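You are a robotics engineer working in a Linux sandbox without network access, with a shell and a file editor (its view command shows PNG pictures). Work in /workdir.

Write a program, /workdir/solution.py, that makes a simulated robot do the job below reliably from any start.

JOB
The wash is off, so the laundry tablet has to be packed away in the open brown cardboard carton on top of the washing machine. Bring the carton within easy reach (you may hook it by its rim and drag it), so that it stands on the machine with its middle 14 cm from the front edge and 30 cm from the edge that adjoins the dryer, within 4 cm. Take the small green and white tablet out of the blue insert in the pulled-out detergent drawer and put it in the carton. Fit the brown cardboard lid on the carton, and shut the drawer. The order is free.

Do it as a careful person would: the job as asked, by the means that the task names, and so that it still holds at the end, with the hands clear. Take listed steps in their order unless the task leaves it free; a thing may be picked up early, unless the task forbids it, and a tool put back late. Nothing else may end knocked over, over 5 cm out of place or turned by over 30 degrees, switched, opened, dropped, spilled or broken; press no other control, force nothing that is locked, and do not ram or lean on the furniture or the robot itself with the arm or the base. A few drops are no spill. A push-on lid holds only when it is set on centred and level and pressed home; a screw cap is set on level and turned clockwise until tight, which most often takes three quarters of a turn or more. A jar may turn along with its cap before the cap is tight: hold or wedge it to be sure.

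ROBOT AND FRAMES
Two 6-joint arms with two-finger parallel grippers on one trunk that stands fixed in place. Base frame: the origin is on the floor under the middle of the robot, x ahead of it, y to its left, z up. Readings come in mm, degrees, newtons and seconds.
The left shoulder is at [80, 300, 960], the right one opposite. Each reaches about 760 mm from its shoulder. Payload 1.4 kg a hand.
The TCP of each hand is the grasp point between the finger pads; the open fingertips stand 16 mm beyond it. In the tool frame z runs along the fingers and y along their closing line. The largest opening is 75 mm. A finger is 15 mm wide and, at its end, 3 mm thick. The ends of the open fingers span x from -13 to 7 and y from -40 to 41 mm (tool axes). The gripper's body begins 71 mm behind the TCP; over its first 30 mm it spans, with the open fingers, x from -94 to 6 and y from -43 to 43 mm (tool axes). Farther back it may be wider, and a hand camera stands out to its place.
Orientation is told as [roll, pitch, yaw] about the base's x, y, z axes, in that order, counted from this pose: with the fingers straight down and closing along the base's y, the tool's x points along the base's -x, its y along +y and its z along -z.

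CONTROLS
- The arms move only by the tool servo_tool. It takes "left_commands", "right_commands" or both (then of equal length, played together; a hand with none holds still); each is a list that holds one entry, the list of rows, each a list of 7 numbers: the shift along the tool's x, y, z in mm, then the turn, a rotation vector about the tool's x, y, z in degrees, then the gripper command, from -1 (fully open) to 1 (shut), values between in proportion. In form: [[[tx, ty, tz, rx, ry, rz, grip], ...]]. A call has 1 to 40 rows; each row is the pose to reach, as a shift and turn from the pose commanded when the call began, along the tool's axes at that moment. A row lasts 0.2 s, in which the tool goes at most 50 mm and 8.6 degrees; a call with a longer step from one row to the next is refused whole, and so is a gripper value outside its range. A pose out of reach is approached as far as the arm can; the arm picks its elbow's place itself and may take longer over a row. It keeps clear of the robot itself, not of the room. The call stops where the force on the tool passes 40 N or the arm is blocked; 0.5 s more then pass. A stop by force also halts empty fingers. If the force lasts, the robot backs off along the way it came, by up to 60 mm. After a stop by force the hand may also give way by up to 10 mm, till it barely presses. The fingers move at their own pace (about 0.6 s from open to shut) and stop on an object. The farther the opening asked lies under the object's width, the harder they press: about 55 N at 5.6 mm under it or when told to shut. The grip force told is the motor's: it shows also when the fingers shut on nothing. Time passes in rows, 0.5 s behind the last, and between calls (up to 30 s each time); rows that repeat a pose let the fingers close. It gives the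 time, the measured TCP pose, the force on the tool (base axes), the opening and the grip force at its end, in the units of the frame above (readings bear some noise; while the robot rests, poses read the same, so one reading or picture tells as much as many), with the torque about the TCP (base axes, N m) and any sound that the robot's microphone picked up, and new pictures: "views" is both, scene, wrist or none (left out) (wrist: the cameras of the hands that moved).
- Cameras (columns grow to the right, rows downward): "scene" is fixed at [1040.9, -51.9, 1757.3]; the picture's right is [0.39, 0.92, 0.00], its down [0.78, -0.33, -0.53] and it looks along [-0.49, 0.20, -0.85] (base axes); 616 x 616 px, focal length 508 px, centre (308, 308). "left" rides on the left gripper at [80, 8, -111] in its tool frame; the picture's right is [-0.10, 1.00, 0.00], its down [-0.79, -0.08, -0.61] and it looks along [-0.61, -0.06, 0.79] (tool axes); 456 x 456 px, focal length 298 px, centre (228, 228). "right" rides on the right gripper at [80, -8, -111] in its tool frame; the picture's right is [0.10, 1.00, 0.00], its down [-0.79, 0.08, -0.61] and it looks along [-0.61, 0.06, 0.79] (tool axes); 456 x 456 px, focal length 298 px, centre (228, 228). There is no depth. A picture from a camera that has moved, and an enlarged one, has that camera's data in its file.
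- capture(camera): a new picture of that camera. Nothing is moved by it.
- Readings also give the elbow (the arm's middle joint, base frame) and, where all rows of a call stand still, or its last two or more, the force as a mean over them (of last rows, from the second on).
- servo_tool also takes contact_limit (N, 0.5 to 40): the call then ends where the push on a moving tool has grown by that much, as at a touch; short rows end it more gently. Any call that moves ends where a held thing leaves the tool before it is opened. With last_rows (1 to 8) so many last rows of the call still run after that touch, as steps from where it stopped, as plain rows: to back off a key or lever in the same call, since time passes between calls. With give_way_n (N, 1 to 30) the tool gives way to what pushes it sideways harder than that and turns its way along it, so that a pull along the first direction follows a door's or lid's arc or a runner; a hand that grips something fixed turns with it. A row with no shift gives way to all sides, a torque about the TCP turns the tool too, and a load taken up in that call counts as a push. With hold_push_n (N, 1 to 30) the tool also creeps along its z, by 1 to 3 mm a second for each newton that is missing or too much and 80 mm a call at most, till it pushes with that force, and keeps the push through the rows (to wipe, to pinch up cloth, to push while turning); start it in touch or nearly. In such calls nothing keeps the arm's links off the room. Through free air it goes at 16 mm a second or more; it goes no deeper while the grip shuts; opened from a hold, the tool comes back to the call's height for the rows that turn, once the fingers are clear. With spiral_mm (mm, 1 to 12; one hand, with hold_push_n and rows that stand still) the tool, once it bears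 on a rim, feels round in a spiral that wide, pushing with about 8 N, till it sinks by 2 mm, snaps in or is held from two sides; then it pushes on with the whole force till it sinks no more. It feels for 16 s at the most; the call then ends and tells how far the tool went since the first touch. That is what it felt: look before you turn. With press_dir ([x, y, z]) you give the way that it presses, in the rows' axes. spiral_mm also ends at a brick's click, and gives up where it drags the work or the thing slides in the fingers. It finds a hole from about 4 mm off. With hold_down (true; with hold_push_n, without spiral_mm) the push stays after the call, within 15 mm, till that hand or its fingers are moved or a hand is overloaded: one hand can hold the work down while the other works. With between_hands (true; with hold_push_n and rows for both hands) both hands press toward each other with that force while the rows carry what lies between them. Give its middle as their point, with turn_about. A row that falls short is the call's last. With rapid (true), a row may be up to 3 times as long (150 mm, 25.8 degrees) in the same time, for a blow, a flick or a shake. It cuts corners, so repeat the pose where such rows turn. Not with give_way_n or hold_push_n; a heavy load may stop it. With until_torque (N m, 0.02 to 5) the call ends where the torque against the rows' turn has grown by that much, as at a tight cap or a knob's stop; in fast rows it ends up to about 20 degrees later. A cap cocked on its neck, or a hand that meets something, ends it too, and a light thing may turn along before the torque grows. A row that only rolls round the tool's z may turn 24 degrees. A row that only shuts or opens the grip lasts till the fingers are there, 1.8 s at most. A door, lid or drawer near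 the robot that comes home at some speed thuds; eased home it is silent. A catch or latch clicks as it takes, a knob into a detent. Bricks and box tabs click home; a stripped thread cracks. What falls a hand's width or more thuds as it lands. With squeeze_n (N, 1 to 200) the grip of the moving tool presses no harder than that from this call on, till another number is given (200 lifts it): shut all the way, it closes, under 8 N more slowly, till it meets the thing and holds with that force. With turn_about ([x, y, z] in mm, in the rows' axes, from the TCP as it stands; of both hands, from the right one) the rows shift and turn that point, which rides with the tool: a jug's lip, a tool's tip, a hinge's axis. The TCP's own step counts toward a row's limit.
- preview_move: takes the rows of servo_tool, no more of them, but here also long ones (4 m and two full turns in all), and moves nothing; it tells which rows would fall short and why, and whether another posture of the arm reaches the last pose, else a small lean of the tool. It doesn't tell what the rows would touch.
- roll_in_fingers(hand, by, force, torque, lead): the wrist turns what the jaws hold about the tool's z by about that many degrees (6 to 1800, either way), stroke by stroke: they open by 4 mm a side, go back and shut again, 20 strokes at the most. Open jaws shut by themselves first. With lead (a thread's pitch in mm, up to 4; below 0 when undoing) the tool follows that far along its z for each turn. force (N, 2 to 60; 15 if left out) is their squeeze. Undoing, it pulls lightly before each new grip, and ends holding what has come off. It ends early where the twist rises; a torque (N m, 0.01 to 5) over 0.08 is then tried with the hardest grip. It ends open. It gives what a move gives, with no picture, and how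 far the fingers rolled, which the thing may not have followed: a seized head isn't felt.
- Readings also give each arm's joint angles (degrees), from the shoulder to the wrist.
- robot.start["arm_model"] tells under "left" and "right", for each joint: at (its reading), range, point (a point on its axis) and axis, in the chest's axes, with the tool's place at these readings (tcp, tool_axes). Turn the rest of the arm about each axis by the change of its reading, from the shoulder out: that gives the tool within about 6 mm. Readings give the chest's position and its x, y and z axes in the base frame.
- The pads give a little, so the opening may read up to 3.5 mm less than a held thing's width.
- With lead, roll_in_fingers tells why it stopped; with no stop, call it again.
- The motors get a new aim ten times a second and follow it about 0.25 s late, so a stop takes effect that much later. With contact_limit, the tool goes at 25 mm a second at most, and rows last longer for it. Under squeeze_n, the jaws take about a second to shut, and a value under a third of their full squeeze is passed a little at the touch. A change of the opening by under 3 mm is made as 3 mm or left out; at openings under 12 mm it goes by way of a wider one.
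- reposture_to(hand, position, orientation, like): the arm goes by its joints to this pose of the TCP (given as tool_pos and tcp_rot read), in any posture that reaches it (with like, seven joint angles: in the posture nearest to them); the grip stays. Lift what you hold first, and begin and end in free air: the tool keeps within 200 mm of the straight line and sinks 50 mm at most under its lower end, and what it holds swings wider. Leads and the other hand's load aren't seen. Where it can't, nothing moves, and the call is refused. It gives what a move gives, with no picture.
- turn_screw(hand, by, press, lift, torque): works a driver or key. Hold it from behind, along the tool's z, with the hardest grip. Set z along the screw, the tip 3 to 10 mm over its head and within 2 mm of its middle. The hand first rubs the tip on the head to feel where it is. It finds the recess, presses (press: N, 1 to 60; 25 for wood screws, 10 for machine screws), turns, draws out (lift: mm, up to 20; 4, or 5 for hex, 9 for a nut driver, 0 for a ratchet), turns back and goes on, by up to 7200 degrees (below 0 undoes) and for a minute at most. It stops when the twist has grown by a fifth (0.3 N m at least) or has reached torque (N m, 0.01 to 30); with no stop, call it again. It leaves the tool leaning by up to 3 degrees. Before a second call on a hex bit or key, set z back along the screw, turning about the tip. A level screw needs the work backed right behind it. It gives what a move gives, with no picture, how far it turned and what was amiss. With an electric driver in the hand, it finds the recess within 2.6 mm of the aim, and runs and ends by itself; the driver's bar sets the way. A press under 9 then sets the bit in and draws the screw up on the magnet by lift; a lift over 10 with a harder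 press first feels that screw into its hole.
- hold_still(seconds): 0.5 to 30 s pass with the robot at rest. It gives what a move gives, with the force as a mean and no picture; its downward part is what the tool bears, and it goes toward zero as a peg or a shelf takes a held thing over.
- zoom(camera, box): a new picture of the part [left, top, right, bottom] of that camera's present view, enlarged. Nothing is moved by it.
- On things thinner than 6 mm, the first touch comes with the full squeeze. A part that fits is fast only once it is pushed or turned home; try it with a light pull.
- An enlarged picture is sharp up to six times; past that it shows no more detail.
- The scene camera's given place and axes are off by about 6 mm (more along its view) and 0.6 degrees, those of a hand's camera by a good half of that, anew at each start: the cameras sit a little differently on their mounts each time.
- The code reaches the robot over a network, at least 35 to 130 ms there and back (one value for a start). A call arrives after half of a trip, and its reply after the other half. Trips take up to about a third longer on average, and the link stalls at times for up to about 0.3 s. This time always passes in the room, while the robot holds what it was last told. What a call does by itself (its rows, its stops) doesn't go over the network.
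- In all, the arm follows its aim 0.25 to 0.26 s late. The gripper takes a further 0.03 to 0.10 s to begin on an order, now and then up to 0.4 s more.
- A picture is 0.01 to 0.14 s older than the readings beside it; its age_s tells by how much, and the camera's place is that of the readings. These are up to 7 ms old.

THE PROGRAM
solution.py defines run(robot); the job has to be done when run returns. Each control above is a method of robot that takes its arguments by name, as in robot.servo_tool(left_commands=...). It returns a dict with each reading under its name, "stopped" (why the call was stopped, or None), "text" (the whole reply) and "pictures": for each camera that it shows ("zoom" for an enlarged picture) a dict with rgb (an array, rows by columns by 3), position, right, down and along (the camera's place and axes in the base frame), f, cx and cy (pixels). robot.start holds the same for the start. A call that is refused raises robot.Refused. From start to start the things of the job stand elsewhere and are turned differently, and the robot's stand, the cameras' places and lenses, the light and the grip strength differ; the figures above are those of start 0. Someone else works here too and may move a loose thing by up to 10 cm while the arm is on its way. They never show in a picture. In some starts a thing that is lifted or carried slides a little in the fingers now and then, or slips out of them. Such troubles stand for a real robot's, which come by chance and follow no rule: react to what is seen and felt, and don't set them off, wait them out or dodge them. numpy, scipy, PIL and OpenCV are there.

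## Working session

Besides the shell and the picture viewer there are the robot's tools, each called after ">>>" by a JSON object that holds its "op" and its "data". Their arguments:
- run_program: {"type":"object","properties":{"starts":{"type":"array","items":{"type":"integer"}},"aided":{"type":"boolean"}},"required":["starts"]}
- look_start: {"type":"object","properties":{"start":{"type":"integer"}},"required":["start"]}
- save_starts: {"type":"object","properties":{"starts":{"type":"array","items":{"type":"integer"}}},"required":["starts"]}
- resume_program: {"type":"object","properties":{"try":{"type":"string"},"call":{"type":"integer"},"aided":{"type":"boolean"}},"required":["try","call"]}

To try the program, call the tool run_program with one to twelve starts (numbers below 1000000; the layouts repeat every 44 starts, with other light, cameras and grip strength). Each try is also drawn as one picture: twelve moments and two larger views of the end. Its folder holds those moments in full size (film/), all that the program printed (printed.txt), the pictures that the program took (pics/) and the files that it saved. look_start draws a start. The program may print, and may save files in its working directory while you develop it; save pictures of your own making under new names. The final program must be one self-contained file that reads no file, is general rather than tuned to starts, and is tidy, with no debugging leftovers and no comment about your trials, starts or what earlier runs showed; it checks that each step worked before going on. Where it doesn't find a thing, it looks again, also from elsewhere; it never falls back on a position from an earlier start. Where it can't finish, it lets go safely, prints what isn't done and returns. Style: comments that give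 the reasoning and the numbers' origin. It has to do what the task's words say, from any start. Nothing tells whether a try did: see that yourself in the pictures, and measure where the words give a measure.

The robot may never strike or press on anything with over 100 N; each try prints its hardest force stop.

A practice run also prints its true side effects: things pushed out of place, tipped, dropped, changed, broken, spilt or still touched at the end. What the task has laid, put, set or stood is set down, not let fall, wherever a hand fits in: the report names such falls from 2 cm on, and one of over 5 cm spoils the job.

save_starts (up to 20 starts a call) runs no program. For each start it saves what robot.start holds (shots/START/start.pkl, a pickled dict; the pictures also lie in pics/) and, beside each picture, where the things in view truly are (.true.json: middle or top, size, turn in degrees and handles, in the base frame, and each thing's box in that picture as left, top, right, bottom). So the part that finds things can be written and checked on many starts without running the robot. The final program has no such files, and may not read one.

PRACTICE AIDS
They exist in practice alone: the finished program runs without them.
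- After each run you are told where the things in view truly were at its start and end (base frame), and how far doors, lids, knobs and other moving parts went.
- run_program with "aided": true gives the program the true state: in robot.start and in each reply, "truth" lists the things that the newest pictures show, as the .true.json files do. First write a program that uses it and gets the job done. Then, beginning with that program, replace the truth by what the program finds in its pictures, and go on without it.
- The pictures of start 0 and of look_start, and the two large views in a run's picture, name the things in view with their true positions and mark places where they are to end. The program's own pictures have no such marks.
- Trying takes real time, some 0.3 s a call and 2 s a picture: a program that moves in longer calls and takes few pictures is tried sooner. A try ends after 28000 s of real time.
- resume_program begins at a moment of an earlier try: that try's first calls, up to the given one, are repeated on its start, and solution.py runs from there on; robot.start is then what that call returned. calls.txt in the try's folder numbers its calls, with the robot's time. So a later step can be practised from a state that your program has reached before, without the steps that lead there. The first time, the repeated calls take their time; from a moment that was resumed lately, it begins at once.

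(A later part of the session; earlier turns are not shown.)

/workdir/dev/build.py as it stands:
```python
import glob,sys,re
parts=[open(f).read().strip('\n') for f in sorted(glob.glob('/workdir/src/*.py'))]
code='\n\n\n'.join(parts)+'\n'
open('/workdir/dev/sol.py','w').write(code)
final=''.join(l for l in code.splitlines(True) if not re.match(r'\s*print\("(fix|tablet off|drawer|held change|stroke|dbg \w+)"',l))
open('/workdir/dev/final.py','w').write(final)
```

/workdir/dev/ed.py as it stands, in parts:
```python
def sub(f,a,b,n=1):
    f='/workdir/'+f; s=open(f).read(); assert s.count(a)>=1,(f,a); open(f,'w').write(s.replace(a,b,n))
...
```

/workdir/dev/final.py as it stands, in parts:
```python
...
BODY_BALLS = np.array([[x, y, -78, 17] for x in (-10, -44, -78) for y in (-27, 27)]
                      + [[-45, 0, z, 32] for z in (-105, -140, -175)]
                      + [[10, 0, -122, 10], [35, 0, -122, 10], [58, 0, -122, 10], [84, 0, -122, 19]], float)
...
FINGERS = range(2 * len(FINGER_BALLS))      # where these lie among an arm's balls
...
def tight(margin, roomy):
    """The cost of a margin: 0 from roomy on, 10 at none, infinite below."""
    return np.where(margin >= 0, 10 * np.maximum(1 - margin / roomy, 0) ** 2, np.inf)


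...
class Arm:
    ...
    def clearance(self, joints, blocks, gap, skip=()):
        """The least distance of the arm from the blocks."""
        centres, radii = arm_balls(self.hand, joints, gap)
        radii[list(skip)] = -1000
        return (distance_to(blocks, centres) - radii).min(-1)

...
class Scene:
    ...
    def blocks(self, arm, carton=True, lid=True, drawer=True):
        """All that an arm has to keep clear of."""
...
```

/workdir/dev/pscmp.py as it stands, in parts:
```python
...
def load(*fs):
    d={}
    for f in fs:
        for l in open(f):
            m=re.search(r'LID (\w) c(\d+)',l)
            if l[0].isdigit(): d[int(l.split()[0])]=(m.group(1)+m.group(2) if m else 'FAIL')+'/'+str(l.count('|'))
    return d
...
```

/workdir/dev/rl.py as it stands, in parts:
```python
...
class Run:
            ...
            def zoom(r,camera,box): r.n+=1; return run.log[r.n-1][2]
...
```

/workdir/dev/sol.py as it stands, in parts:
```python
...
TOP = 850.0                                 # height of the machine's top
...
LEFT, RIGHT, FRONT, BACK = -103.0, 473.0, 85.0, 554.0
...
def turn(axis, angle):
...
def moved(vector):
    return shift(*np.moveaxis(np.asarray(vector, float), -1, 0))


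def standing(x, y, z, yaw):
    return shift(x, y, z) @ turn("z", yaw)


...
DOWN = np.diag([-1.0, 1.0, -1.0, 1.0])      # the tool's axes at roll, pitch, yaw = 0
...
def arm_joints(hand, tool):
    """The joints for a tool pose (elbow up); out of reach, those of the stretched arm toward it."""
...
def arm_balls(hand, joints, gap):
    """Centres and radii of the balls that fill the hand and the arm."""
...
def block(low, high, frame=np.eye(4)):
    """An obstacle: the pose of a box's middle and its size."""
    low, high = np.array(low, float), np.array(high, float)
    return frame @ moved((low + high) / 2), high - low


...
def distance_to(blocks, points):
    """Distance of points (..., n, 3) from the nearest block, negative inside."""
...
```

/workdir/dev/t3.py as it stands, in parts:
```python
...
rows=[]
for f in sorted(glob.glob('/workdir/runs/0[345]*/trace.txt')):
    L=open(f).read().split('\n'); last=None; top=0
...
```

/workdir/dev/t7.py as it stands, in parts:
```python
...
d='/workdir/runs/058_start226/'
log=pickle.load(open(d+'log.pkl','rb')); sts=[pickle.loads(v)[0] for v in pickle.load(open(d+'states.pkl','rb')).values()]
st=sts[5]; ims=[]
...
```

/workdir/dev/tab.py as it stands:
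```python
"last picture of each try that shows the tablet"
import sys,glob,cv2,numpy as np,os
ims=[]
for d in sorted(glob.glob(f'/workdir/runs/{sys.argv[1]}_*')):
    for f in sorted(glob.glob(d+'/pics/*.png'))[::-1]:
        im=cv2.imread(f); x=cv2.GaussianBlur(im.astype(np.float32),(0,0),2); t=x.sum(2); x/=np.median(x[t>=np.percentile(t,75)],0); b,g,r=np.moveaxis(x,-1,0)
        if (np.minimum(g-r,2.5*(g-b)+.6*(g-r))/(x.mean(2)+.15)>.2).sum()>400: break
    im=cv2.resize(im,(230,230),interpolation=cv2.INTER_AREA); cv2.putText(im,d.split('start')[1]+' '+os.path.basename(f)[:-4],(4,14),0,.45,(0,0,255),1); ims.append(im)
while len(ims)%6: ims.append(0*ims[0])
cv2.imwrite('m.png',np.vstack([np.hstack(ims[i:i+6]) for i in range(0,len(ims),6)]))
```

```bash
cd /workdir/runs/059_start441; ls pics | grep png | grep -v zoom | sed 's/.png//' | tr '\n' ' '; echo; awk '{printf "%s", ($4=="capture")? " "$1"C":($4=="zoom"?"z":".")}' calls.txt; echo; ls
```

```text
000_left 000_right 000_scene 001_left 003_right 005_scene 009_scene 010_scene 019_left 037_scene 045_left 066_left 078_scene 086_right 124_scene 133_left 145_scene 154_left 183_scene 192_right 235_scene 242_left 259_scene 267_right 301_scene 308_right 319_scene 325_left 334_scene 
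 1C. 3C. 5C.. 8C 9Czzz..z. 17C.....z....z... 32Czzz... 39C.............z.. 56C......... 66Czzz... 73C................................ 106Czzz..z. 114C....z.z... 125Czzz..z. 133C........z....z.....z.z... 159Czzz..z. 167C...........zz...z...zz................ 206Czzz..z 213C......z..z..... 229Czzz..z. 237C..........zz..z..zz........... 268Cz..z.. 275C....z.z.. 285Cz..z. 291C....... 299Cz
calls.txt
film
film.png
pics
printed.txt
solution.py
```

```bash
cd /workdir/dev; python3 - <<'EOF'
import cv2,numpy as np,glob,os
ims=[]
for f in sorted(glob.glob('/workdir/runs/059_start441/pics/*_scene.png'))[3:]:
    im=cv2.resize(cv2.imread(f)[216:,160:560],(200,200)); cv2.putText(im,os.path.basename(f)[:3],(4,14),0,.5,(0,0,255),1); ims.append(im)
while len(ims)%6: ims.append(0*ims[0])
cv2.imwrite('m.png',np.vstack([np.hstack(ims[i:i+6]) for i in range(0,len(ims),6)]))
EOF
```

```text
(no output)
```

View /workdir/dev/m.png

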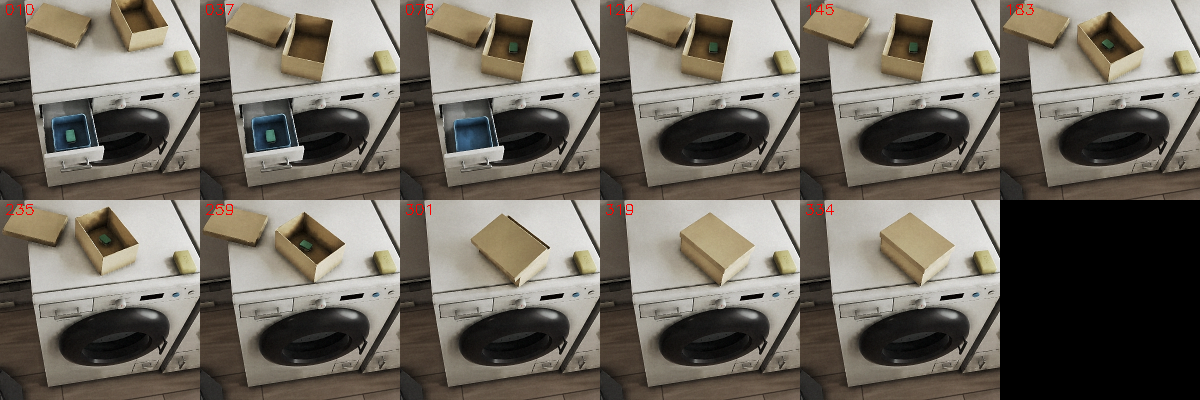

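```bash
cd /workdir; sed -n 186,206p runs/059_start441/calls.txt | awk '{printf "%s:%s%s ",$1,$2,substr($4,1,1)}'; cat > dev/probe.py <<'EOF'
import cv2, numpy as np
def run(robot):
    s=robot.start
    print(s['time_s'],s['right_tool_pos'],s['right_tcp_rot'],s['right_wrist_force'],s['right_joint angles'],s.get('stopped'))
    r=robot.zoom(camera='scene',box=[130,130,490,490])
    cv2.imwrite('probe.png',cv2.resize(np.asarray(r['pictures']['zoom']['rgb'],np.uint8)[...,::-1],(460,460)))
EOF
cp dev/probe.py solution.py
```

```text
186:239.2s 187:240.0s 188:240.1z 189:240.3z 190:241.6s 191:243.4s 192:244.4s 193:245.7s 194:246.5s 195:247.3s 196:248.1s 197:250.1s 198:251.4s 199:253.1s 200:260.7s 201:265.5s 202:268.6s 203:269.6s 204:271.4s 205:279.2s 206:279.3c 
```

>>> {"op": "resume_program", "data": {"try": "059_start441", "call": 199}}

```text
start 441: the program ran to its end; ended at 253 s after 1 calls; force stops 0; side effects: cufflink box lid is still touched; picture: runs/060_start441/film.png
truly, at the start (base frame, mm): keepsake box middle [743.0, 327.0, 898.0], turned 96.0 degrees; washing machine top top [640.0, 310.0, 850.0], turned -90.0 degrees; laundry tablet middle [454.0, -8.0, 754.0], turned -90.0 degrees; keepsake box lid middle [467.0, 380.0, 862.0], turned -34.0 degrees; washing machine detergent drawer middle [454.0, -33.0, 763.0], slid to 170.0 (shut 0.0, open 170.0); detergent insert middle [454.0, -8.0, 766.0], turned 0.0 degrees; washing machine programme dial middle [632.0, 69.0, 779.0], turned to 0.0 degrees (shut 0.0, open 300.0)
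truly, at the end (base frame, mm): keepsake box middle [612.0, 248.0, 898.0], turned 108.0 degrees; keepsake box lid middle [584.0, 241.0, 966.0], turned -69.0 degrees; washing machine detergent drawer middle [454.0, 137.0, 763.0], slid to -0.0 (shut 0.0, open 170.0); washing machine programme dial middle [632.0, 69.0, 779.0], turned to 0.0 degrees (shut 0.0, open 300.0); laundry soap bar middle [860.0, 146.0, 864.0], turned -90.0 degrees; washing machine start key middle [827.0, 77.0, 775.0], slid to -0.0 (shut 0.0, open 2.0); washing machine power key middle [882.0, 77.0, 775.0], slid to -0.0 (shut 0.0, open 2.0)
truly, parts that move: washing machine detergent drawer slides from 0 (shut) to 170 (open) mm: 170 at the start, -0 to 170 on the way, -0 at the end; washing machine programme dial turns from 0 (shut) to 300 (open) degrees: 0 at the start, 0 to 0 on the way, 0 at the end; washing machine start key slides from 0 (shut) to 2 (open) mm: -0 at the start, -0 to -0 on the way, -0 at the end; washing machine power key slides from 0 (shut) to 2 (open) mm: -0 at the start, -0 to -0 on the way, -0 at the end; washing machine drum turns from 0 (shut) to 360 (open) degrees: 0 at the start, 0 to 0 on the way, 0 at the end; washing machine door turns from 0 (shut) to 125 (open) degrees: 0 at the start, 0 to 0 on the way, 0 at the end
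253.1 [508.2, 249.5, 959.7] [-104.5, 3.7, 138.7] [0.7, 1.9, -0.4] [55.7, 72.6, 0.0, 65.5, -62.6, 95.8, -95.3] stopped in row 3 (right hand): the arm was blocked (forearm on something outside); the commanded pose is now the measured one
```

View /workdir/runs/060_start441/probe.png

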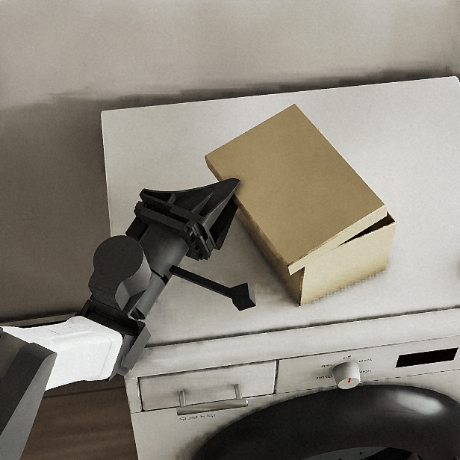

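```bash
cd /workdir/dev; cp final.py ../solution.py; cat > t8.py <<'EOF'
import glob,re,pickle,types,numpy as np
from sol import *
def room(hand,pos,rot,M):
    T=moved(pos)@turn('z',rot[2])@turn('y',rot[1])@turn('x',rot[0])@DOWN
    c,r=arm_balls(hand,arm_joints(hand,T),25); d=distance_to([block((LEFT,FRONT,0),(RIGHT,BACK,TOP),M)],c)-r
    return d[-8:].min(),d[:-8].min()
print(room('right',[508.2,249.5,959.7],[-104.5,3.7,138.7],standing(454,-8,0,0)))
R={}
for f in sorted(glob.glob('/workdir/runs/0[345]*/trace.txt')):
    d=f[:-9]
    try: M=pickle.loads(list(pickle.load(open(d+'states.pkl','rb')).values())[-1])[0]['machine']
    except Exception: continue
    for l in open(f):
        m=re.match(r"\d+ (\S+) ([lr]) x\d+ t\S+ (\[.*?\]) (\[.*?\])",l)
        if m:
            k='lay' if 'lay_lid' in m[1] else m[1].split('.')[0]; n=d.split('/')[-2].replace('start','')
            v=room({'l':'left','r':'right'}[m[2]],eval(m[3]),eval(m[4]),M)[0]
            R.setdefault(k,{}); R[k][n]=min(R[k].get(n,999),v)
for k,v in R.items(): print(k,len(v),np.percentile(list(v.values()),[10,25,50]).round(),[(n,int(n.split('_')[1])%44,round(x)) for n,x in sorted(v.items(),key=lambda a:a[1])[:5]])
EOF
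OMP_NUM_THREADS=1 python3 t8.py; grep -l "blocked" ../runs/0[345]*/trace.txt ../runs/0[345]*/printed.txt | cut -d/ -f3 | sort -u | tr '\n' ' '; cat var.py
```

```text
(np.float64(5.093235015869141), np.float64(31.07086181640625))
put_lid_on 104 [12. 29. 68.] [('058_161', 29, 2), ('057_425', 29, 3), ('041_226', 6, 4), ('058_425', 29, 6), ('058_226', 6, 9)]
stand_back 113 [189. 281. 317.] [('038_213', 37, 43), ('038_214', 38, 44), ('039_205', 29, 58), ('039_214', 38, 76), ('038_200', 24, 90)]
nudge_lid 100 [ 63.  76. 102.] [('058_214', 38, 50), ('038_214', 38, 52), ('039_214', 38, 53), ('040_214', 38, 54), ('041_222', 2, 55)]
press_lid 99 [204. 218. 228.] [('041_222', 2, 193), ('040_205', 29, 193), ('036_134', 2, 193), ('036_161', 29, 196), ('038_203', 27, 200)]
slide_lid 104 [ 97. 185. 186.] [('044_357', 5, 69), ('043_235', 15, 92), ('044_313', 5, 93), ('041_225', 5, 94), ('042_235', 15, 94)]
get_bearings 110 [236. 238. 245.] [('042_232', 12, 214), ('041_220', 0, 214), ('034_88', 0, 214), ('054_408', 12, 215), ('048_276', 12, 216)]
drag_carton 106 [161. 177. 188.] [('058_285', 21, 156), ('044_285', 21, 159), ('051_293', 29, 159), ('036_153', 21, 159), ('044_293', 29, 160)]
pack_tablet 109 [ 92. 105. 111.] [('041_225', 5, 85), ('044_234', 14, 86), ('044_357', 5, 87), ('036_137', 5, 88), ('043_269', 5, 89)]
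seek_tablet 3 [143. 143. 144.] [('035_124', 36, 143), ('034_88', 0, 144), ('035_117', 29, 166)]
travel 9 [291. 293. 317.] [('035_117', 29, 288), ('034_91', 3, 291), ('035_124', 36, 293), ('038_206', 30, 305), ('042_235', 15, 317)]
shut_drawer 102 [109. 116. 121.] [('042_237', 17, 104), ('058_161', 29, 105), ('058_425', 29, 105), ('044_293', 29, 105), ('040_205', 29, 107)]
lay 76 [15. 23. 52.] [('041_226', 6, 3), ('058_226', 6, 7), ('043_243', 23, 9), ('039_213', 37, 10), ('054_408', 12, 11)]
036_start153 059_start441 "var.py NAME 'old=>new' ... : plansim on a variant of sol.py"
import sys,os,subprocess,shutil,re
name=sys.argv[1]; d='/tmp/var_'+name; os.makedirs(d,exist_ok=True)
s=open('/workdir/dev/sol.py').read()
for x in sys.argv[2:]:
    a,b=x.split('=>'); assert a in s,a; s=s.replace(a,b)
open(d+'/sol.py','w').write(s)
ps=[subprocess.Popen([sys.executable,'-c',f"import sys; sys.path[:0]=['{d}','/workdir/dev']; import sol, plansim\nfor i in range({k},44,2): plansim.sim(i)"],stdout=open(f'{d}/p{k}.txt','w'),cwd=d,env=dict(os.environ,OMP_NUM_THREADS='1')) for k in (0,1)]
[p.wait() for p in ps]
r={}
for k in (0,1):
    for l in open(f'{d}/p{k}.txt'):
        m=re.search(r'LID (\w) c(\d+)',l)
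        if l[0].isdigit(): r[int(l.split()[0])]=(int(m.group(2)) if m else 999,l.count('|'))
print(name,'steps',sum(v[1] for v in r.values()),'median',sorted(v[0] for v in r.values())[22],' '.join(f"{i}:{r[i][0]}" for i in sorted(r) if r[i][0]>35))
```

```bash
cd /workdir/dev; python3 var.py w12 '        radii[list(skip)] = -1000=>        radii[list(skip)] = -1000; radii[-8:] += 12'; python3 var.py w0; grep -h "blocked" ../runs/036_start153/trace.txt | cut -c1-220 | head -1; for v in w0 w12; do grep -h "^1 \|^6 \|^29 " /tmp/var_$v/p?.txt | cut -c1-260; done
```

```text
w12 steps 262 median 10 6:69 21:85 27:135 29:85 34:39 36:86
w0 steps 258 median 10 6:78 21:39 27:127 29:81 34:39
150 drag_carton.reach.glide.play l x13 t214.9 [266.5, 874.1, 999.5] [0.4, -62.9, 43.2] F[1.0, 1.0, -0.1] gap 49.9 0.0 stopped in row 5 (left hand): the arm was blocked; the commanded pose is now the measured one ['the le
6 6s carton(328,453,-19) lid(7,309,13) M[404. -58.] | drag 11 (197,465,-19) l c2 dip33 q[16, -23, 16] | pick w40+20 l c10 dip76 q[46, 10, -45] put l c9 dip58 q[40, 16, -72] | drawer r c6 dip30 q[-12, 49, -42] v0.87 | slide 11 (10,144,13) l c3 dip78 q[47, -3, 1
1 6s carton(289,335,-84) lid(13,388,-34) M[454.  -8.] | drag 11 (165,240,66) l c10 dip27 q[8, -5, 2] | pick w40+20 l c10 dip76 q[46, 9, -37] put l c6 dip58 q[42, -9, 14] | drawer r c5 dip20 q[-46, 33, -14] v0.88 | slide 11 (-67,400,-34) l c0 dip78 q[53, 0, -2]
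29 5s carton(252,467,68) lid(31,434,-77) M[468. 315.] | pick w40+20 l c9 dip88 q[44, 1, -39] put l c7 dip52 q[30, -9, 56] | drawer r c12 dip0 q[-53, 40, 0] v0.77 | slide 11 (-10,124,-77) l c4 dip78 q[49, -5, 24] | drag 11 (179,215,-37) l c14 dip21 q[-15, -38, 
6 6s carton(328,453,-19) lid(7,309,13) M[404. -58.] | drag 11 (197,465,-19) l c2 dip33 q[16, -23, 16] | pick w40+20 l c10 dip76 q[46, 10, -45] put l c9 dip58 q[40, 16, -72] | drawer r c6 dip30 q[-12, 49, -42] v0.87 | slide 11 (30,134,13) l c1 dip78 q[47, -3, 1
1 6s carton(289,335,-84) lid(13,388,-34) M[454.  -8.] | drag 11 (165,240,66) l c10 dip27 q[8, -5, 2] | pick w40+20 l c10 dip76 q[46, 9, -37] put l c6 dip58 q[42, -9, 14] | drawer r c5 dip20 q[-46, 33, -14] v0.88 | slide 11 (-37,370,-34) l c0 dip78 q[53, 0, 1] 
29 4s carton(252,467,68) lid(31,434,-77) M[468. 315.] | pick w40+20 l c9 dip88 q[44, 1, -39] put l c7 dip52 q[30, -9, 56] | drawer r c12 dip0 q[-53, 40, 0] v0.77 | slide 11 (-10,124,-77) l c4 dip78 q[49, -5, 24] | drag 11 (179,215,-37) l c14 dip21 q[-15, -38, 
```

```bash
cd /workdir/dev; DBG='                return self.put_lid_on, pick, grasp, out=>                _c,_r=arm_balls(pick.arm.hand,arm_joints(pick.arm.hand,np.array([(planner.lay_lid(pick.arm,grasp,out,scene.carton)@grasp)[-1],pick.poses[2]])),25); open("room.txt","a").write("%d %d\n"%tuple((distance_to([scene.body],_c)-_r)[:,-8:].min(-1)))
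                return self.put_lid_on, pick, grasp, out'
rm -f /tmp/var_*/room.txt
python3 var.py w0 "$DBG"
python3 var.py s1 "$DBG" '            cost[able] += tight(self.clearance(joints[able], blocks, gap, skip).min(-1) - spare, 15)=>            cost[able] += tight(self.clearance(joints[able], blocks, gap, skip).min(-1) - spare, 15) + 1.5*tight(np.maximum(self.clearance(joints[able], blocks[:1], gap, range(len(hand_balls(0)))).min(-1),0), 45)'
for v in w0 s1; do cut -d' ' -f1 /tmp/var_$v/room.txt | sort -n | head -16 | tr '\n' ' '; echo -n '| '; cut -d' ' -f2 /tmp/var_$v/room.txt | sort -n | head -6 | tr '\n' ' '; echo; done
```

```text
w0 steps 258 median 10 6:78 21:39 27:127 29:81 34:39
s1 steps 258 median 11 6:82 21:44 27:131 29:85 34:39
13 14 14 14 18 18 19 19 20 21 21 22 26 27 30 33 | 43 66 68 71 73 75 
18 18 19 21 23 23 25 26 27 30 34 35 37 40 40 41 | 43 68 71 73 75 77 
```

```bash
cd /workdir; cmp solution.py dev/final.py && cmp solution.py dev/final_059.py && echo same; wc solution.py; cd dev; python3 tab.py 059; grep -n "def rate" -A45 ../src/40_motion.py
```

```text
same
  2378  16348 127204 solution.py
145:    def rate(self, paths, blocks, gap, spare, slack=0.0, skip=()):
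146-        """A cost for each path (..., poses, 4, 4): 0 if it is roomy, infinite if it can't be run.
147-
148-        It needs spare mm to all blocks and slack degrees to all joint limits.
149-        """
150-        joints = arm_joints(self.hand, paths)
151-        free = joint_slack(joints).min(-1) - slack
152-        able = (free > 0) & (np.abs(np.diff(joints, axis=-2)).max((-2, -1), initial=0) < 70)
153-        cost = np.where(able, tight(free, 20), np.inf)
154-        for failed in self.shunned:
155-            cost += 20 * (np.abs(joints - failed).max(-1) < 10).any(-1)
156-        if blocks and able.any():
157-            cost[able] += tight(self.clearance(joints[able], blocks, gap, skip).min(-1) - spare, 15)
158-        return cost
159-
160-    def routes(self, start, goal):
161-        """Ways from joints to joints, the likeliest first: straight up and over, swung over, at random."""
162-        heights = np.array([0, 40, 80, 130])
163-        raised = arm_joints(self.hand, shift(z=heights) @ arm_frames(self.hand, np.array([[start], [goal]]))[3])
164-        for a, b in sorted(itertools.product(range(len(heights)), repeat=2), key=sum):
165-            yield np.array([start, raised[0, a], raised[1, b], goal])
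166-        lift = np.array([0, -1.0, 0, 0, 0, 0])
167-        for a, b in sorted(itertools.product((0, 10, 18, 30, 45), repeat=2), key=sum):
168-            yield np.array([start, start + a * lift, goal + b * lift, goal])
169-        rng = np.random.default_rng(0)
170-        for width in np.linspace(5, 35, 400):
171-            yield np.array([start, *(end + width * (lift + 0.7 * rng.normal(size=6)) for end in (start, goal)), goal])
172-
173-    def clear_route(self, goal, blocks):
174-        """A route with 35 mm to spare, for sag and error, or else the roomiest.  A block that is nearer
175-        than that at the start or the goal only has to be left behind steadily."""
176-        ends = arm_joints(self.hand, np.array([self.aim, goal]))
177-        spare = self.laden_clearances(ends, blocks)
178-        low, high = np.minimum(JOINT_LOW, ends.min(0)), np.maximum(JOINT_HIGH, ends.max(0))
179-        best, most = None, 5.0
180-        for tried, route in enumerate(self.routes(*ends)):
181-            route = np.clip(route, low, high)
182-            joints = np.concatenate([np.linspace(a, b, int(np.abs(b - a).max() / 1.5) + 2)
183-                                     for a, b in zip(route, route[1:])])
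184-            if joint_slack(joints).min() < min(joint_slack(ends).min(), 0) - 1:
185-                continue
186-            tips = arm_frames(self.hand, joints)[3][:, :3, 3]
187-            way = np.cumsum(np.append(0, norm(np.diff(tips, axis=0))))[:, None]
188-            due = np.minimum(spare[0] + 0.1 * way, spare[1] + 0.1 * (way[-1] - way)) - 4
189-            clear = self.laden_clearances(joints, blocks)
190-            room = clear.min(initial=np.inf, where=clear < due)
```

View /workdir/dev/m.png

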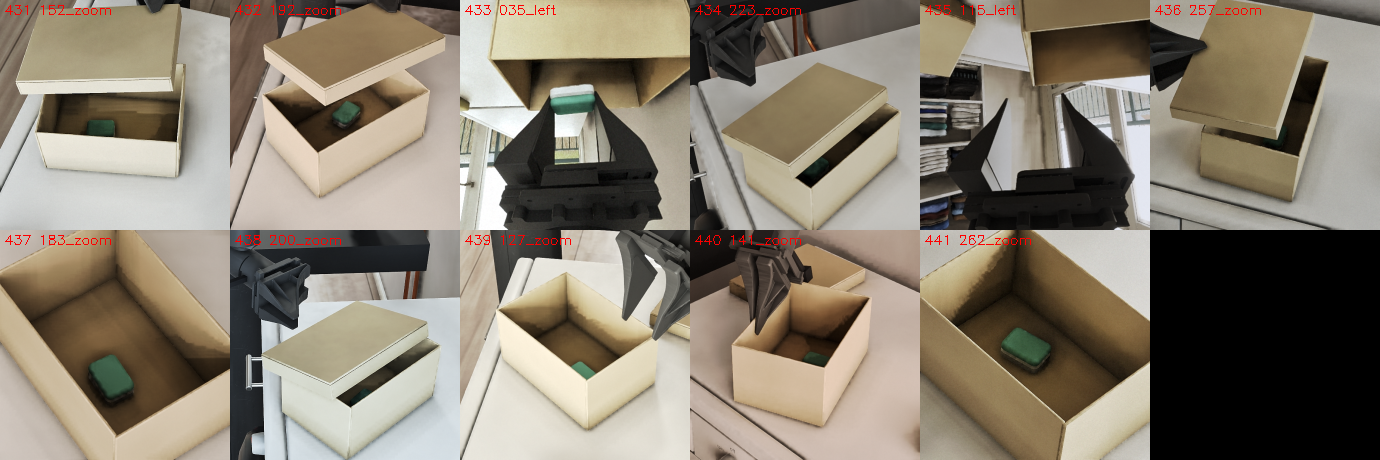

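```bash
cd /workdir/src; sed -n 1,145p 40_motion.py; grep -n "\.rate(" *.py
```

```text
# ---------------------------------------------------------------- moving

def tight(margin, roomy):
    """The cost of a margin: 0 from roomy on, 10 at none, infinite below."""
    return np.where(margin >= 0, 10 * np.maximum(1 - margin / roomy, 0) ** 2, np.inf)


class Link:
    """The robot, and its latest readings."""

    def __init__(self, robot):
        self.robot, self.readings = robot, robot.start

    def call(self, name, **arguments):
        try:
            reply = getattr(self.robot, name)(**arguments)
        except self.robot.Refused as refusal:
            raise Setback(f"{name} was refused: {refusal}")
        if "left_tool_pos" in reply:
            self.readings = reply
        return reply


class Arm:
    """One arm.  Rows count from the commanded pose, which isn't read back, so it is kept here."""

    def __init__(self, link, hand):
        self.link, self.hand = link, hand
        self.aim, self.gap = self.pose, min(self.opening, WIDEST)
        self.load = np.zeros((0, 4))        # balls in the tool's frame that fill what is carried
        self.trail = [self.aim]             # the poses commanded since the hand was last in free air
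        self.shunned = np.zeros((0, 6))     # joints at which something went wrong

    @property
    def pose(self):
        roll, pitch, yaw = self.link.readings[self.hand + "_tcp_rot"]
        return (moved(self.link.readings[self.hand + "_tool_pos"])
                @ turn("z", yaw) @ turn("y", pitch) @ turn("x", roll) @ DOWN)

    @property
    def opening(self):
        return self.link.readings[self.hand + "_finger_gap"]

    @property
    def force(self):
        return np.array(self.link.readings[self.hand + "_wrist_force"])

    @property
    def holding(self):
        return self.gap == 0 and self.opening > 1.3         # a 3 mm card reads about 2 between the pads

    def shun(self, pose):
        """Later plans keep away from this posture if they can."""
        self.shunned = np.vstack([self.shunned, arm_joints(self.hand, pose)])

    def failure(self, reason, kind=Setback):
        """A setback to be raised, for which the present posture is to blame."""
        self.shun(self.pose)
        return kind(reason)

    def balls(self):
        return arm_balls(self.hand, arm_joints(self.hand, self.pose), self.opening)

    def hull(self):
        """The arm as blocks, for the other one to keep clear of; the robot won't let that within 50 mm."""
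        swing = turn("z", arm_joints(self.hand, self.pose)[0])
        centres, radii = self.balls()
        low, high = (placed(inverse(swing), centres) + side * (radii[:, None] + 50) for side in (-1, 1))
        return [block(low[limb].min(0), high[limb].max(0), swing) for limb in LIMBS]

    def play(self, poses, **options):
        """Runs through the poses, one a row, and gives the last reply."""
        poses = within_range(self.hand, np.array(poses))        # a row out of range would end the call
        for first in range(0, len(poses), 40):
            part = poses[first:first + 40]
            steps = inverse(self.aim) @ part
            rows = np.column_stack([steps[:, :3, 3], Rotation.from_matrix(steps[:, :3, :3]).as_rotvec(degrees=True),
                                    np.full(len(part), 1 - 2 * self.gap / WIDEST)])
            reply = self.link.call("servo_tool", **{self.hand + "_commands": [rows.tolist()]}, **options)
            fell_short = "out of reach" in reply["text"] and norm(part[-1, :3, 3] - self.pose[:3, 3]) > 35
            if reply["stopped"] or fell_short:
                self.aim = self.pose
                raise self.failure(reply["stopped"] or "the hand fell short", Stopped)
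            self.aim = part[-1]
            self.trail += list(part)
        return reply

    def glide(self, *goals, pace=10.0):
        """Goes straight from pose to pose, by pace mm a row at most."""
        poses = [self.aim]
        for goal in goals:
            start, step = poses[-1], step_between(poses[-1], goal)
            count = int(max(norm(step[:3]) / pace, norm(step[3:]) / min(pace / 4, 7))) + 1
            poses += [nudged(start, step * (i + 1) / count) for i in range(count)]
        return self.play(poses[1:])

    def offset(self, goal):
        """The command for a goal near by: it keeps the present lead of the command over the tool."""
        return nudged(goal, step_between(self.pose, self.aim))

    def settle(self, goal, within=2.5, at_worst=13.0):
        """Takes out what the soft joints left over; far out and loaded they sag by up to 25 mm."""
        for _ in range(3):
            miss = step_between(self.pose, goal)
            if norm(miss[:3]) < within and norm(miss[3:]) < within / 2:
                return
            aim = nudged(self.aim, 0.85 * miss)
            lead = aim[:3, 3] - goal[:3, 3]
            self.glide(moved(lead * (32 / max(norm(lead), 32) - 1)) @ aim)
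        if norm(goal[:3, 3] - self.pose[:3, 3]) > at_worst:
            raise self.failure("something holds the hand back")

    def reach(self, *goals, **limits):
        """Goes slowly through poses near by and settles on the last."""
        self.glide(*(self.offset(goal) for goal in goals), pace=8)
        self.settle(goals[-1], **limits)

    def lower(self, goal):
        """Goes down to a pose where it may touch.  A light touch bends the wrist but doesn't hold it
        up; so if that stays short, it is by the joints' friction, which is made up for."""
        self.glide(self.offset(goal), pace=5)
        for _ in range(3):
            short = ((self.pose - goal) @ [0, 0, -HAND_LENGTH, 1])[2]
            if short < 4:
                break
            self.glide(shift(z=-min(short, 12)) @ self.aim, pace=5)

    def grip(self, gap, **options):
        self.gap = gap
        return self.play([self.aim], **options)

    def clearance(self, joints, blocks, gap, skip=()):
        """The least distance of the arm from the blocks."""
        centres, radii = arm_balls(self.hand, joints, gap)
        radii[list(skip)] = -1000
        return (distance_to(blocks, centres) - radii).min(-1)

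    def laden_clearances(self, joints, blocks):
        """The distance from each block, with the fingers as they are and with what they carry."""
        centres, radii = arm_balls(self.hand, joints, self.gap)
        centres = np.concatenate([centres, placed(arm_frames(self.hand, joints)[3], self.load[:, :3])], -2)
        radii = np.append(radii, self.load[:, 3])
        return np.stack([(distance_to([one], centres) - radii).min(-1) for one in blocks], -1)

    def rate(self, paths, blocks, gap, spare, slack=0.0, skip=()):
60_plan.py:158:                                  + arm.rate(paths, blocks, 0, 12, skip=FINGER_ENDS)))
60_plan.py:166:        return best_of(cheapest(arm, paths, cost + arm.rate(paths, self.scene.blocks(arm, carton=False), WALL_GAP, 12))
60_plan.py:183:            plans.append(cheapest(arm, tools, cost + arm.rate(tools, self.scene.blocks(arm), WIDEST, 25)))
60_plan.py:202:            rating = arm.rate(paths[chosen], blocks, size[across] + play, 2) + (26 - play) ** 2 / 20
60_plan.py:214:        cost = arm.rate(ends[:, None], [], gap, 0, margin) + np.hypot(x, y) / 30 + np.abs(roll) / 45
60_plan.py:222:                + arm.rate(paths, self.scene.blocks(arm, carton=False), gap, 10, margin, FINGER_ENDS))
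60_plan.py:236:        cost += arm.rate(paths, scene.blocks(arm), gap, 10, skip=FINGERS)
60_plan.py:294:        ratings = [arm.rate(paths, scene.blocks(arm, drawer=False), 0, 6, skip=FINGER_ENDS) for arm in self.arms]
60_plan.py:313:        rating[over] = 2 * arm.rate(paths[over], blocks, LID_GAP, 3 + margin, margin)
60_plan.py:337:        return best_of(cheapest(arm, paths, cost + arm.rate(paths, self.scene.blocks(arm, carton=False, lid=False),
60_plan.py:360:            cost = arm.rate((lids @ grasp)[None], blocks, LID[2], 6)[0] - tilt
60_plan.py:426:            fit_cost = arm.rate(paths, [scene.body], LID[2], 8, slack).min(-1)
```

```bash
cd /workdir/src; grep -n "FINGER_ENDS\b.*=\|^FINGERS\|^LIMBS\|def hand_balls\|def arm_balls" -A1 *.py; sed -n '/def hand_balls/,/^def block/p' 20_arm.py; grep -n "def blocks" -A22 50_scene.py; cat ../dev/var.py
```

```text
20_arm.py:85:FINGERS = range(2 * len(FINGER_BALLS))      # where these lie among an arm's balls
20_arm.py:86:FINGER_ENDS = [i + k * len(FINGER_BALLS) for k in (0, 1) for i in range(8)]
20_arm.py:87:LIMBS = (slice(0, -7), slice(-7, -3), slice(-3, None))      # hand, forearm and upper arm
20_arm.py-88-
--
20_arm.py:90:def hand_balls(gap):
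20_arm.py-91-    finger = FINGER_BALLS + [0, gap / 2, 0, 0]
--
20_arm.py:95:def arm_balls(hand, joints, gap):
20_arm.py-96-    """Centres and radii of the balls that fill the hand and the arm."""
def hand_balls(gap):
    finger = FINGER_BALLS + [0, gap / 2, 0, 0]
    return np.vstack([finger, finger * [1, -1, 1, 1], BODY_BALLS])


def arm_balls(hand, joints, gap):
    """Centres and radii of the balls that fill the hand and the arm."""
    at_elbow, at_pitch, at_yaw, tool = arm_frames(hand, joints)
    parts = [(tool, hand_balls(gap)),
             (at_yaw, np.array([[-62, 0, -5, 44.0]])),
             (at_pitch, np.array([[0, 0, 0, 46], [0, 0, -65, 36], [0, 0, -125, 38], [0, 0, -185, 42.0]])),
             (at_elbow, np.array([[0, 0, 0, 58], [0, 0, -70, 40], [0, 0, -140, 38.0]]))]
    return (np.concatenate([placed(frame, balls[:, :3]) for frame, balls in parts], -2),
            np.concatenate([balls[:, 3] for _, balls in parts]))


# ---------------------------------------------------------------- obstacles

def block(low, high, frame=np.eye(4)):
443:    def blocks(self, arm, carton=True, lid=True, drawer=True):
444-        """All that an arm has to keep clear of."""
445-        other = next(a for a in self.arms.values() if a is not arm)
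446-        base, shoulder = arm_base(arm.hand), arm_base(other.hand)
447-        found = [self.body,
448-                 block((RIGHT, FRONT - 25, 0), (RIGHT + 620, BACK, TOP), self.machine),     # dryer
449-                 block((100, FRONT - 30, 0), (RIGHT, FRONT, 803), self.machine),            # dial, keys, door
450-                 # With the fingertips truly in place, the wrist may still be 20 mm from where it is read.
451-                 block((-2000, WALL - 20, 0), (2000, WALL + 500, 2500), self.machine),
452-                 block(BEAM[0] - 12, BEAM[1] + 12),         # the robot itself keeps this far from it
453-                 block((-75, -30, 850), (-15, 30, 2000)),
454-                 block(base - [35, 35, 100], base + [35, 35, 20]),
455-                 block(shoulder - [60, 60, 100], shoulder + [80, 60, 110]),
456-                 *other.hull()]
457-        if self.soap is not None:
458-            found.append(self.soap)
459-        if drawer:
460-            found += self.drawer_blocks(self.drawer_out)
461-        if carton and self.carton is not None:
462-            found += hollow(self.carton, CARTON, CARD)
463-        if lid and self.lid is not None:
464-            found.append((self.lid, LID))
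465-        return found
"var.py NAME 'old=>new' ... : plansim on a variant of sol.py"
import sys,os,subprocess,shutil,re
name=sys.argv[1]; d='/tmp/var_'+name; os.makedirs(d,exist_ok=True)
s=open('/workdir/dev/sol.py').read()
for x in sys.argv[2:]:
    a,b=x.split('=>'); assert a in s,a; s=s.replace(a,b)
open(d+'/sol.py','w').write(s)
ps=[subprocess.Popen([sys.executable,'-c',f"import sys; sys.path[:0]=['{d}','/workdir/dev']; import sol, plansim\nfor i in range({k},44,2): plansim.sim(i)"],stdout=open(f'{d}/p{k}.txt','w'),cwd=d,env=dict(os.environ,OMP_NUM_THREADS='1')) for k in (0,1)]
[p.wait() for p in ps]
r={}
for k in (0,1):
    for l in open(f'{d}/p{k}.txt'):
        m=re.search(r'LID (\w) c(\d+)',l)
        if l[0].isdigit(): r[int(l.split()[0])]=(int(m.group(2)) if m else 999,l.count('|'))
print(name,'steps',sum(v[1] for v in r.values()),'median',sorted(v[0] for v in r.values())[22],' '.join(f"{i}:{r[i][0]}" for i in sorted(r) if r[i][0]>35))
```

```bash
cd /workdir/dev; grep -nw "HAND" ../src/*.py; grep -nw "WHOLE_HAND" ../src/*.py; sed -n 70,90p ../src/20_arm.py; cat ed.py
```

```text
                 + WRIST_LINK * np.sin(shoulder + elbow + pitch)) - 50
    to_limits = np.minimum(joints - JOINT_LOW, JOINT_HIGH - joints).min(-1)
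    return np.minimum(to_limits, np.minimum(reach_left, wrist_out) / 2)


# The hand as balls (x, y, z, radius) in the tool's frame, sized from enlarged pictures.  A finger
# is a flat plate inside and a wedge outside; its y counts from the inner face.
FINGER_BALLS = np.array([[3, 2, 13, 3], [-4, 2, 13, 3], [2, 3, 4, 5], [-8, 3, 4, 5], [1, 5, -8, 6], [-14, 5, -8, 6],
                         [-1, 7, -22, 8], [-22, 6, -22, 7], [-3, 10, -36, 10], [-31, 7, -37, 9],
                         [-4, 13, -52, 12], [-30, 10, -52, 11], [-55, 8, -53, 10], [-82, 7, -56, 10]], float)
BODY_BALLS = np.array([[x, y, -78, 17] for x in (-10, -44, -78) for y in (-27, 27)]
                      + [[-45, 0, z, 32] for z in (-105, -140, -175)]
                      + [[10, 0, -122, 10], [35, 0, -122, 10], [58, 0, -122, 10], [84, 0, -122, 19]], float)
FINGER_CORNERS = np.array([[-6, 0, 15.5], [7, 0, 15.5], [7, 2.3, 15.5], [-6, 2.3, 15.5],
                           [-47, 0, -45], [8, 0, -45], [8, 15, -45], [-47, 15, -45]])
FINGERS = range(2 * len(FINGER_BALLS))      # where these lie among an arm's balls
FINGER_ENDS = [i + k * len(FINGER_BALLS) for k in (0, 1) for i in range(8)]
LIMBS = (slice(0, -7), slice(-7, -3), slice(-3, None))      # hand, forearm and upper arm


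def hand_balls(gap):
def sub(f,a,b,n=1):
    f='/workdir/'+f; s=open(f).read(); assert s.count(a)>=1,(f,a); open(f,'w').write(s.replace(a,b,n))
def between(f,a,b,new):
    f='/workdir/'+f; s=open(f).read(); i=s.index(a); j=s.index(b,i) if b else len(s); open(f,'w').write(s[:i]+new+s[j:])
H,A,V,M,S,P,J=('src/'+n+'.py' for n in '10_head 20_arm 30_vision 40_motion 50_scene 60_plan 70_job'.split())
```

```bash
cd /workdir/dev; cat > e1.py <<'EOF'
from ed import *
sub(A,"LIMBS = (slice","WHOLE_HAND = range(len(FINGERS) + len(BODY_BALLS))\nLIMBS = (slice")
sub(M,"""        It needs spare mm to all blocks and slack degrees to all joint limits.
""","""        It needs spare mm to all blocks, of which the machine is the first, and slack degrees to all joint limits.
""")
sub(M,"""gap, skip).min(-1) - spare, 15)
""","""gap, skip).min(-1) - spare, 15)
            # The pictures guide only the hand; the links behind it may be 20 mm from where they are read.
            of_links = self.clearance(joints[able], blocks[:1], gap, WHOLE_HAND).min(-1)
            cost[able] += 1.5 * tight(np.maximum(of_links, 0), 45)
""")
EOF
python3 e1.py; python3 build.py; awk 'length>120' final.py; python3 unused.py; grep -n "print(" final.py; cp final.py final_061.py; cp final.py ../solution.py; diff final_059.py final.py
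```

```text
2364:                print("Setback:", setback)
2378:        print("Not done: " + "; ".join(missing) if missing else "Done.")
248a249
> WHOLE_HAND = range(len(FINGERS) + len(BODY_BALLS))
856c857
<         It needs spare mm to all blocks and slack degrees to all joint limits.
---
>         It needs spare mm to all blocks, of which the machine is the first, and slack degrees to all joint limits.
865a867,869
>             # The pictures guide only the hand; the links behind it may be 20 mm from where they are read.
>             of_links = self.clearance(joints[able], blocks[:1], gap, WHOLE_HAND).min(-1)
>             cost[able] += 1.5 * tight(np.maximum(of_links, 0), 45)
```

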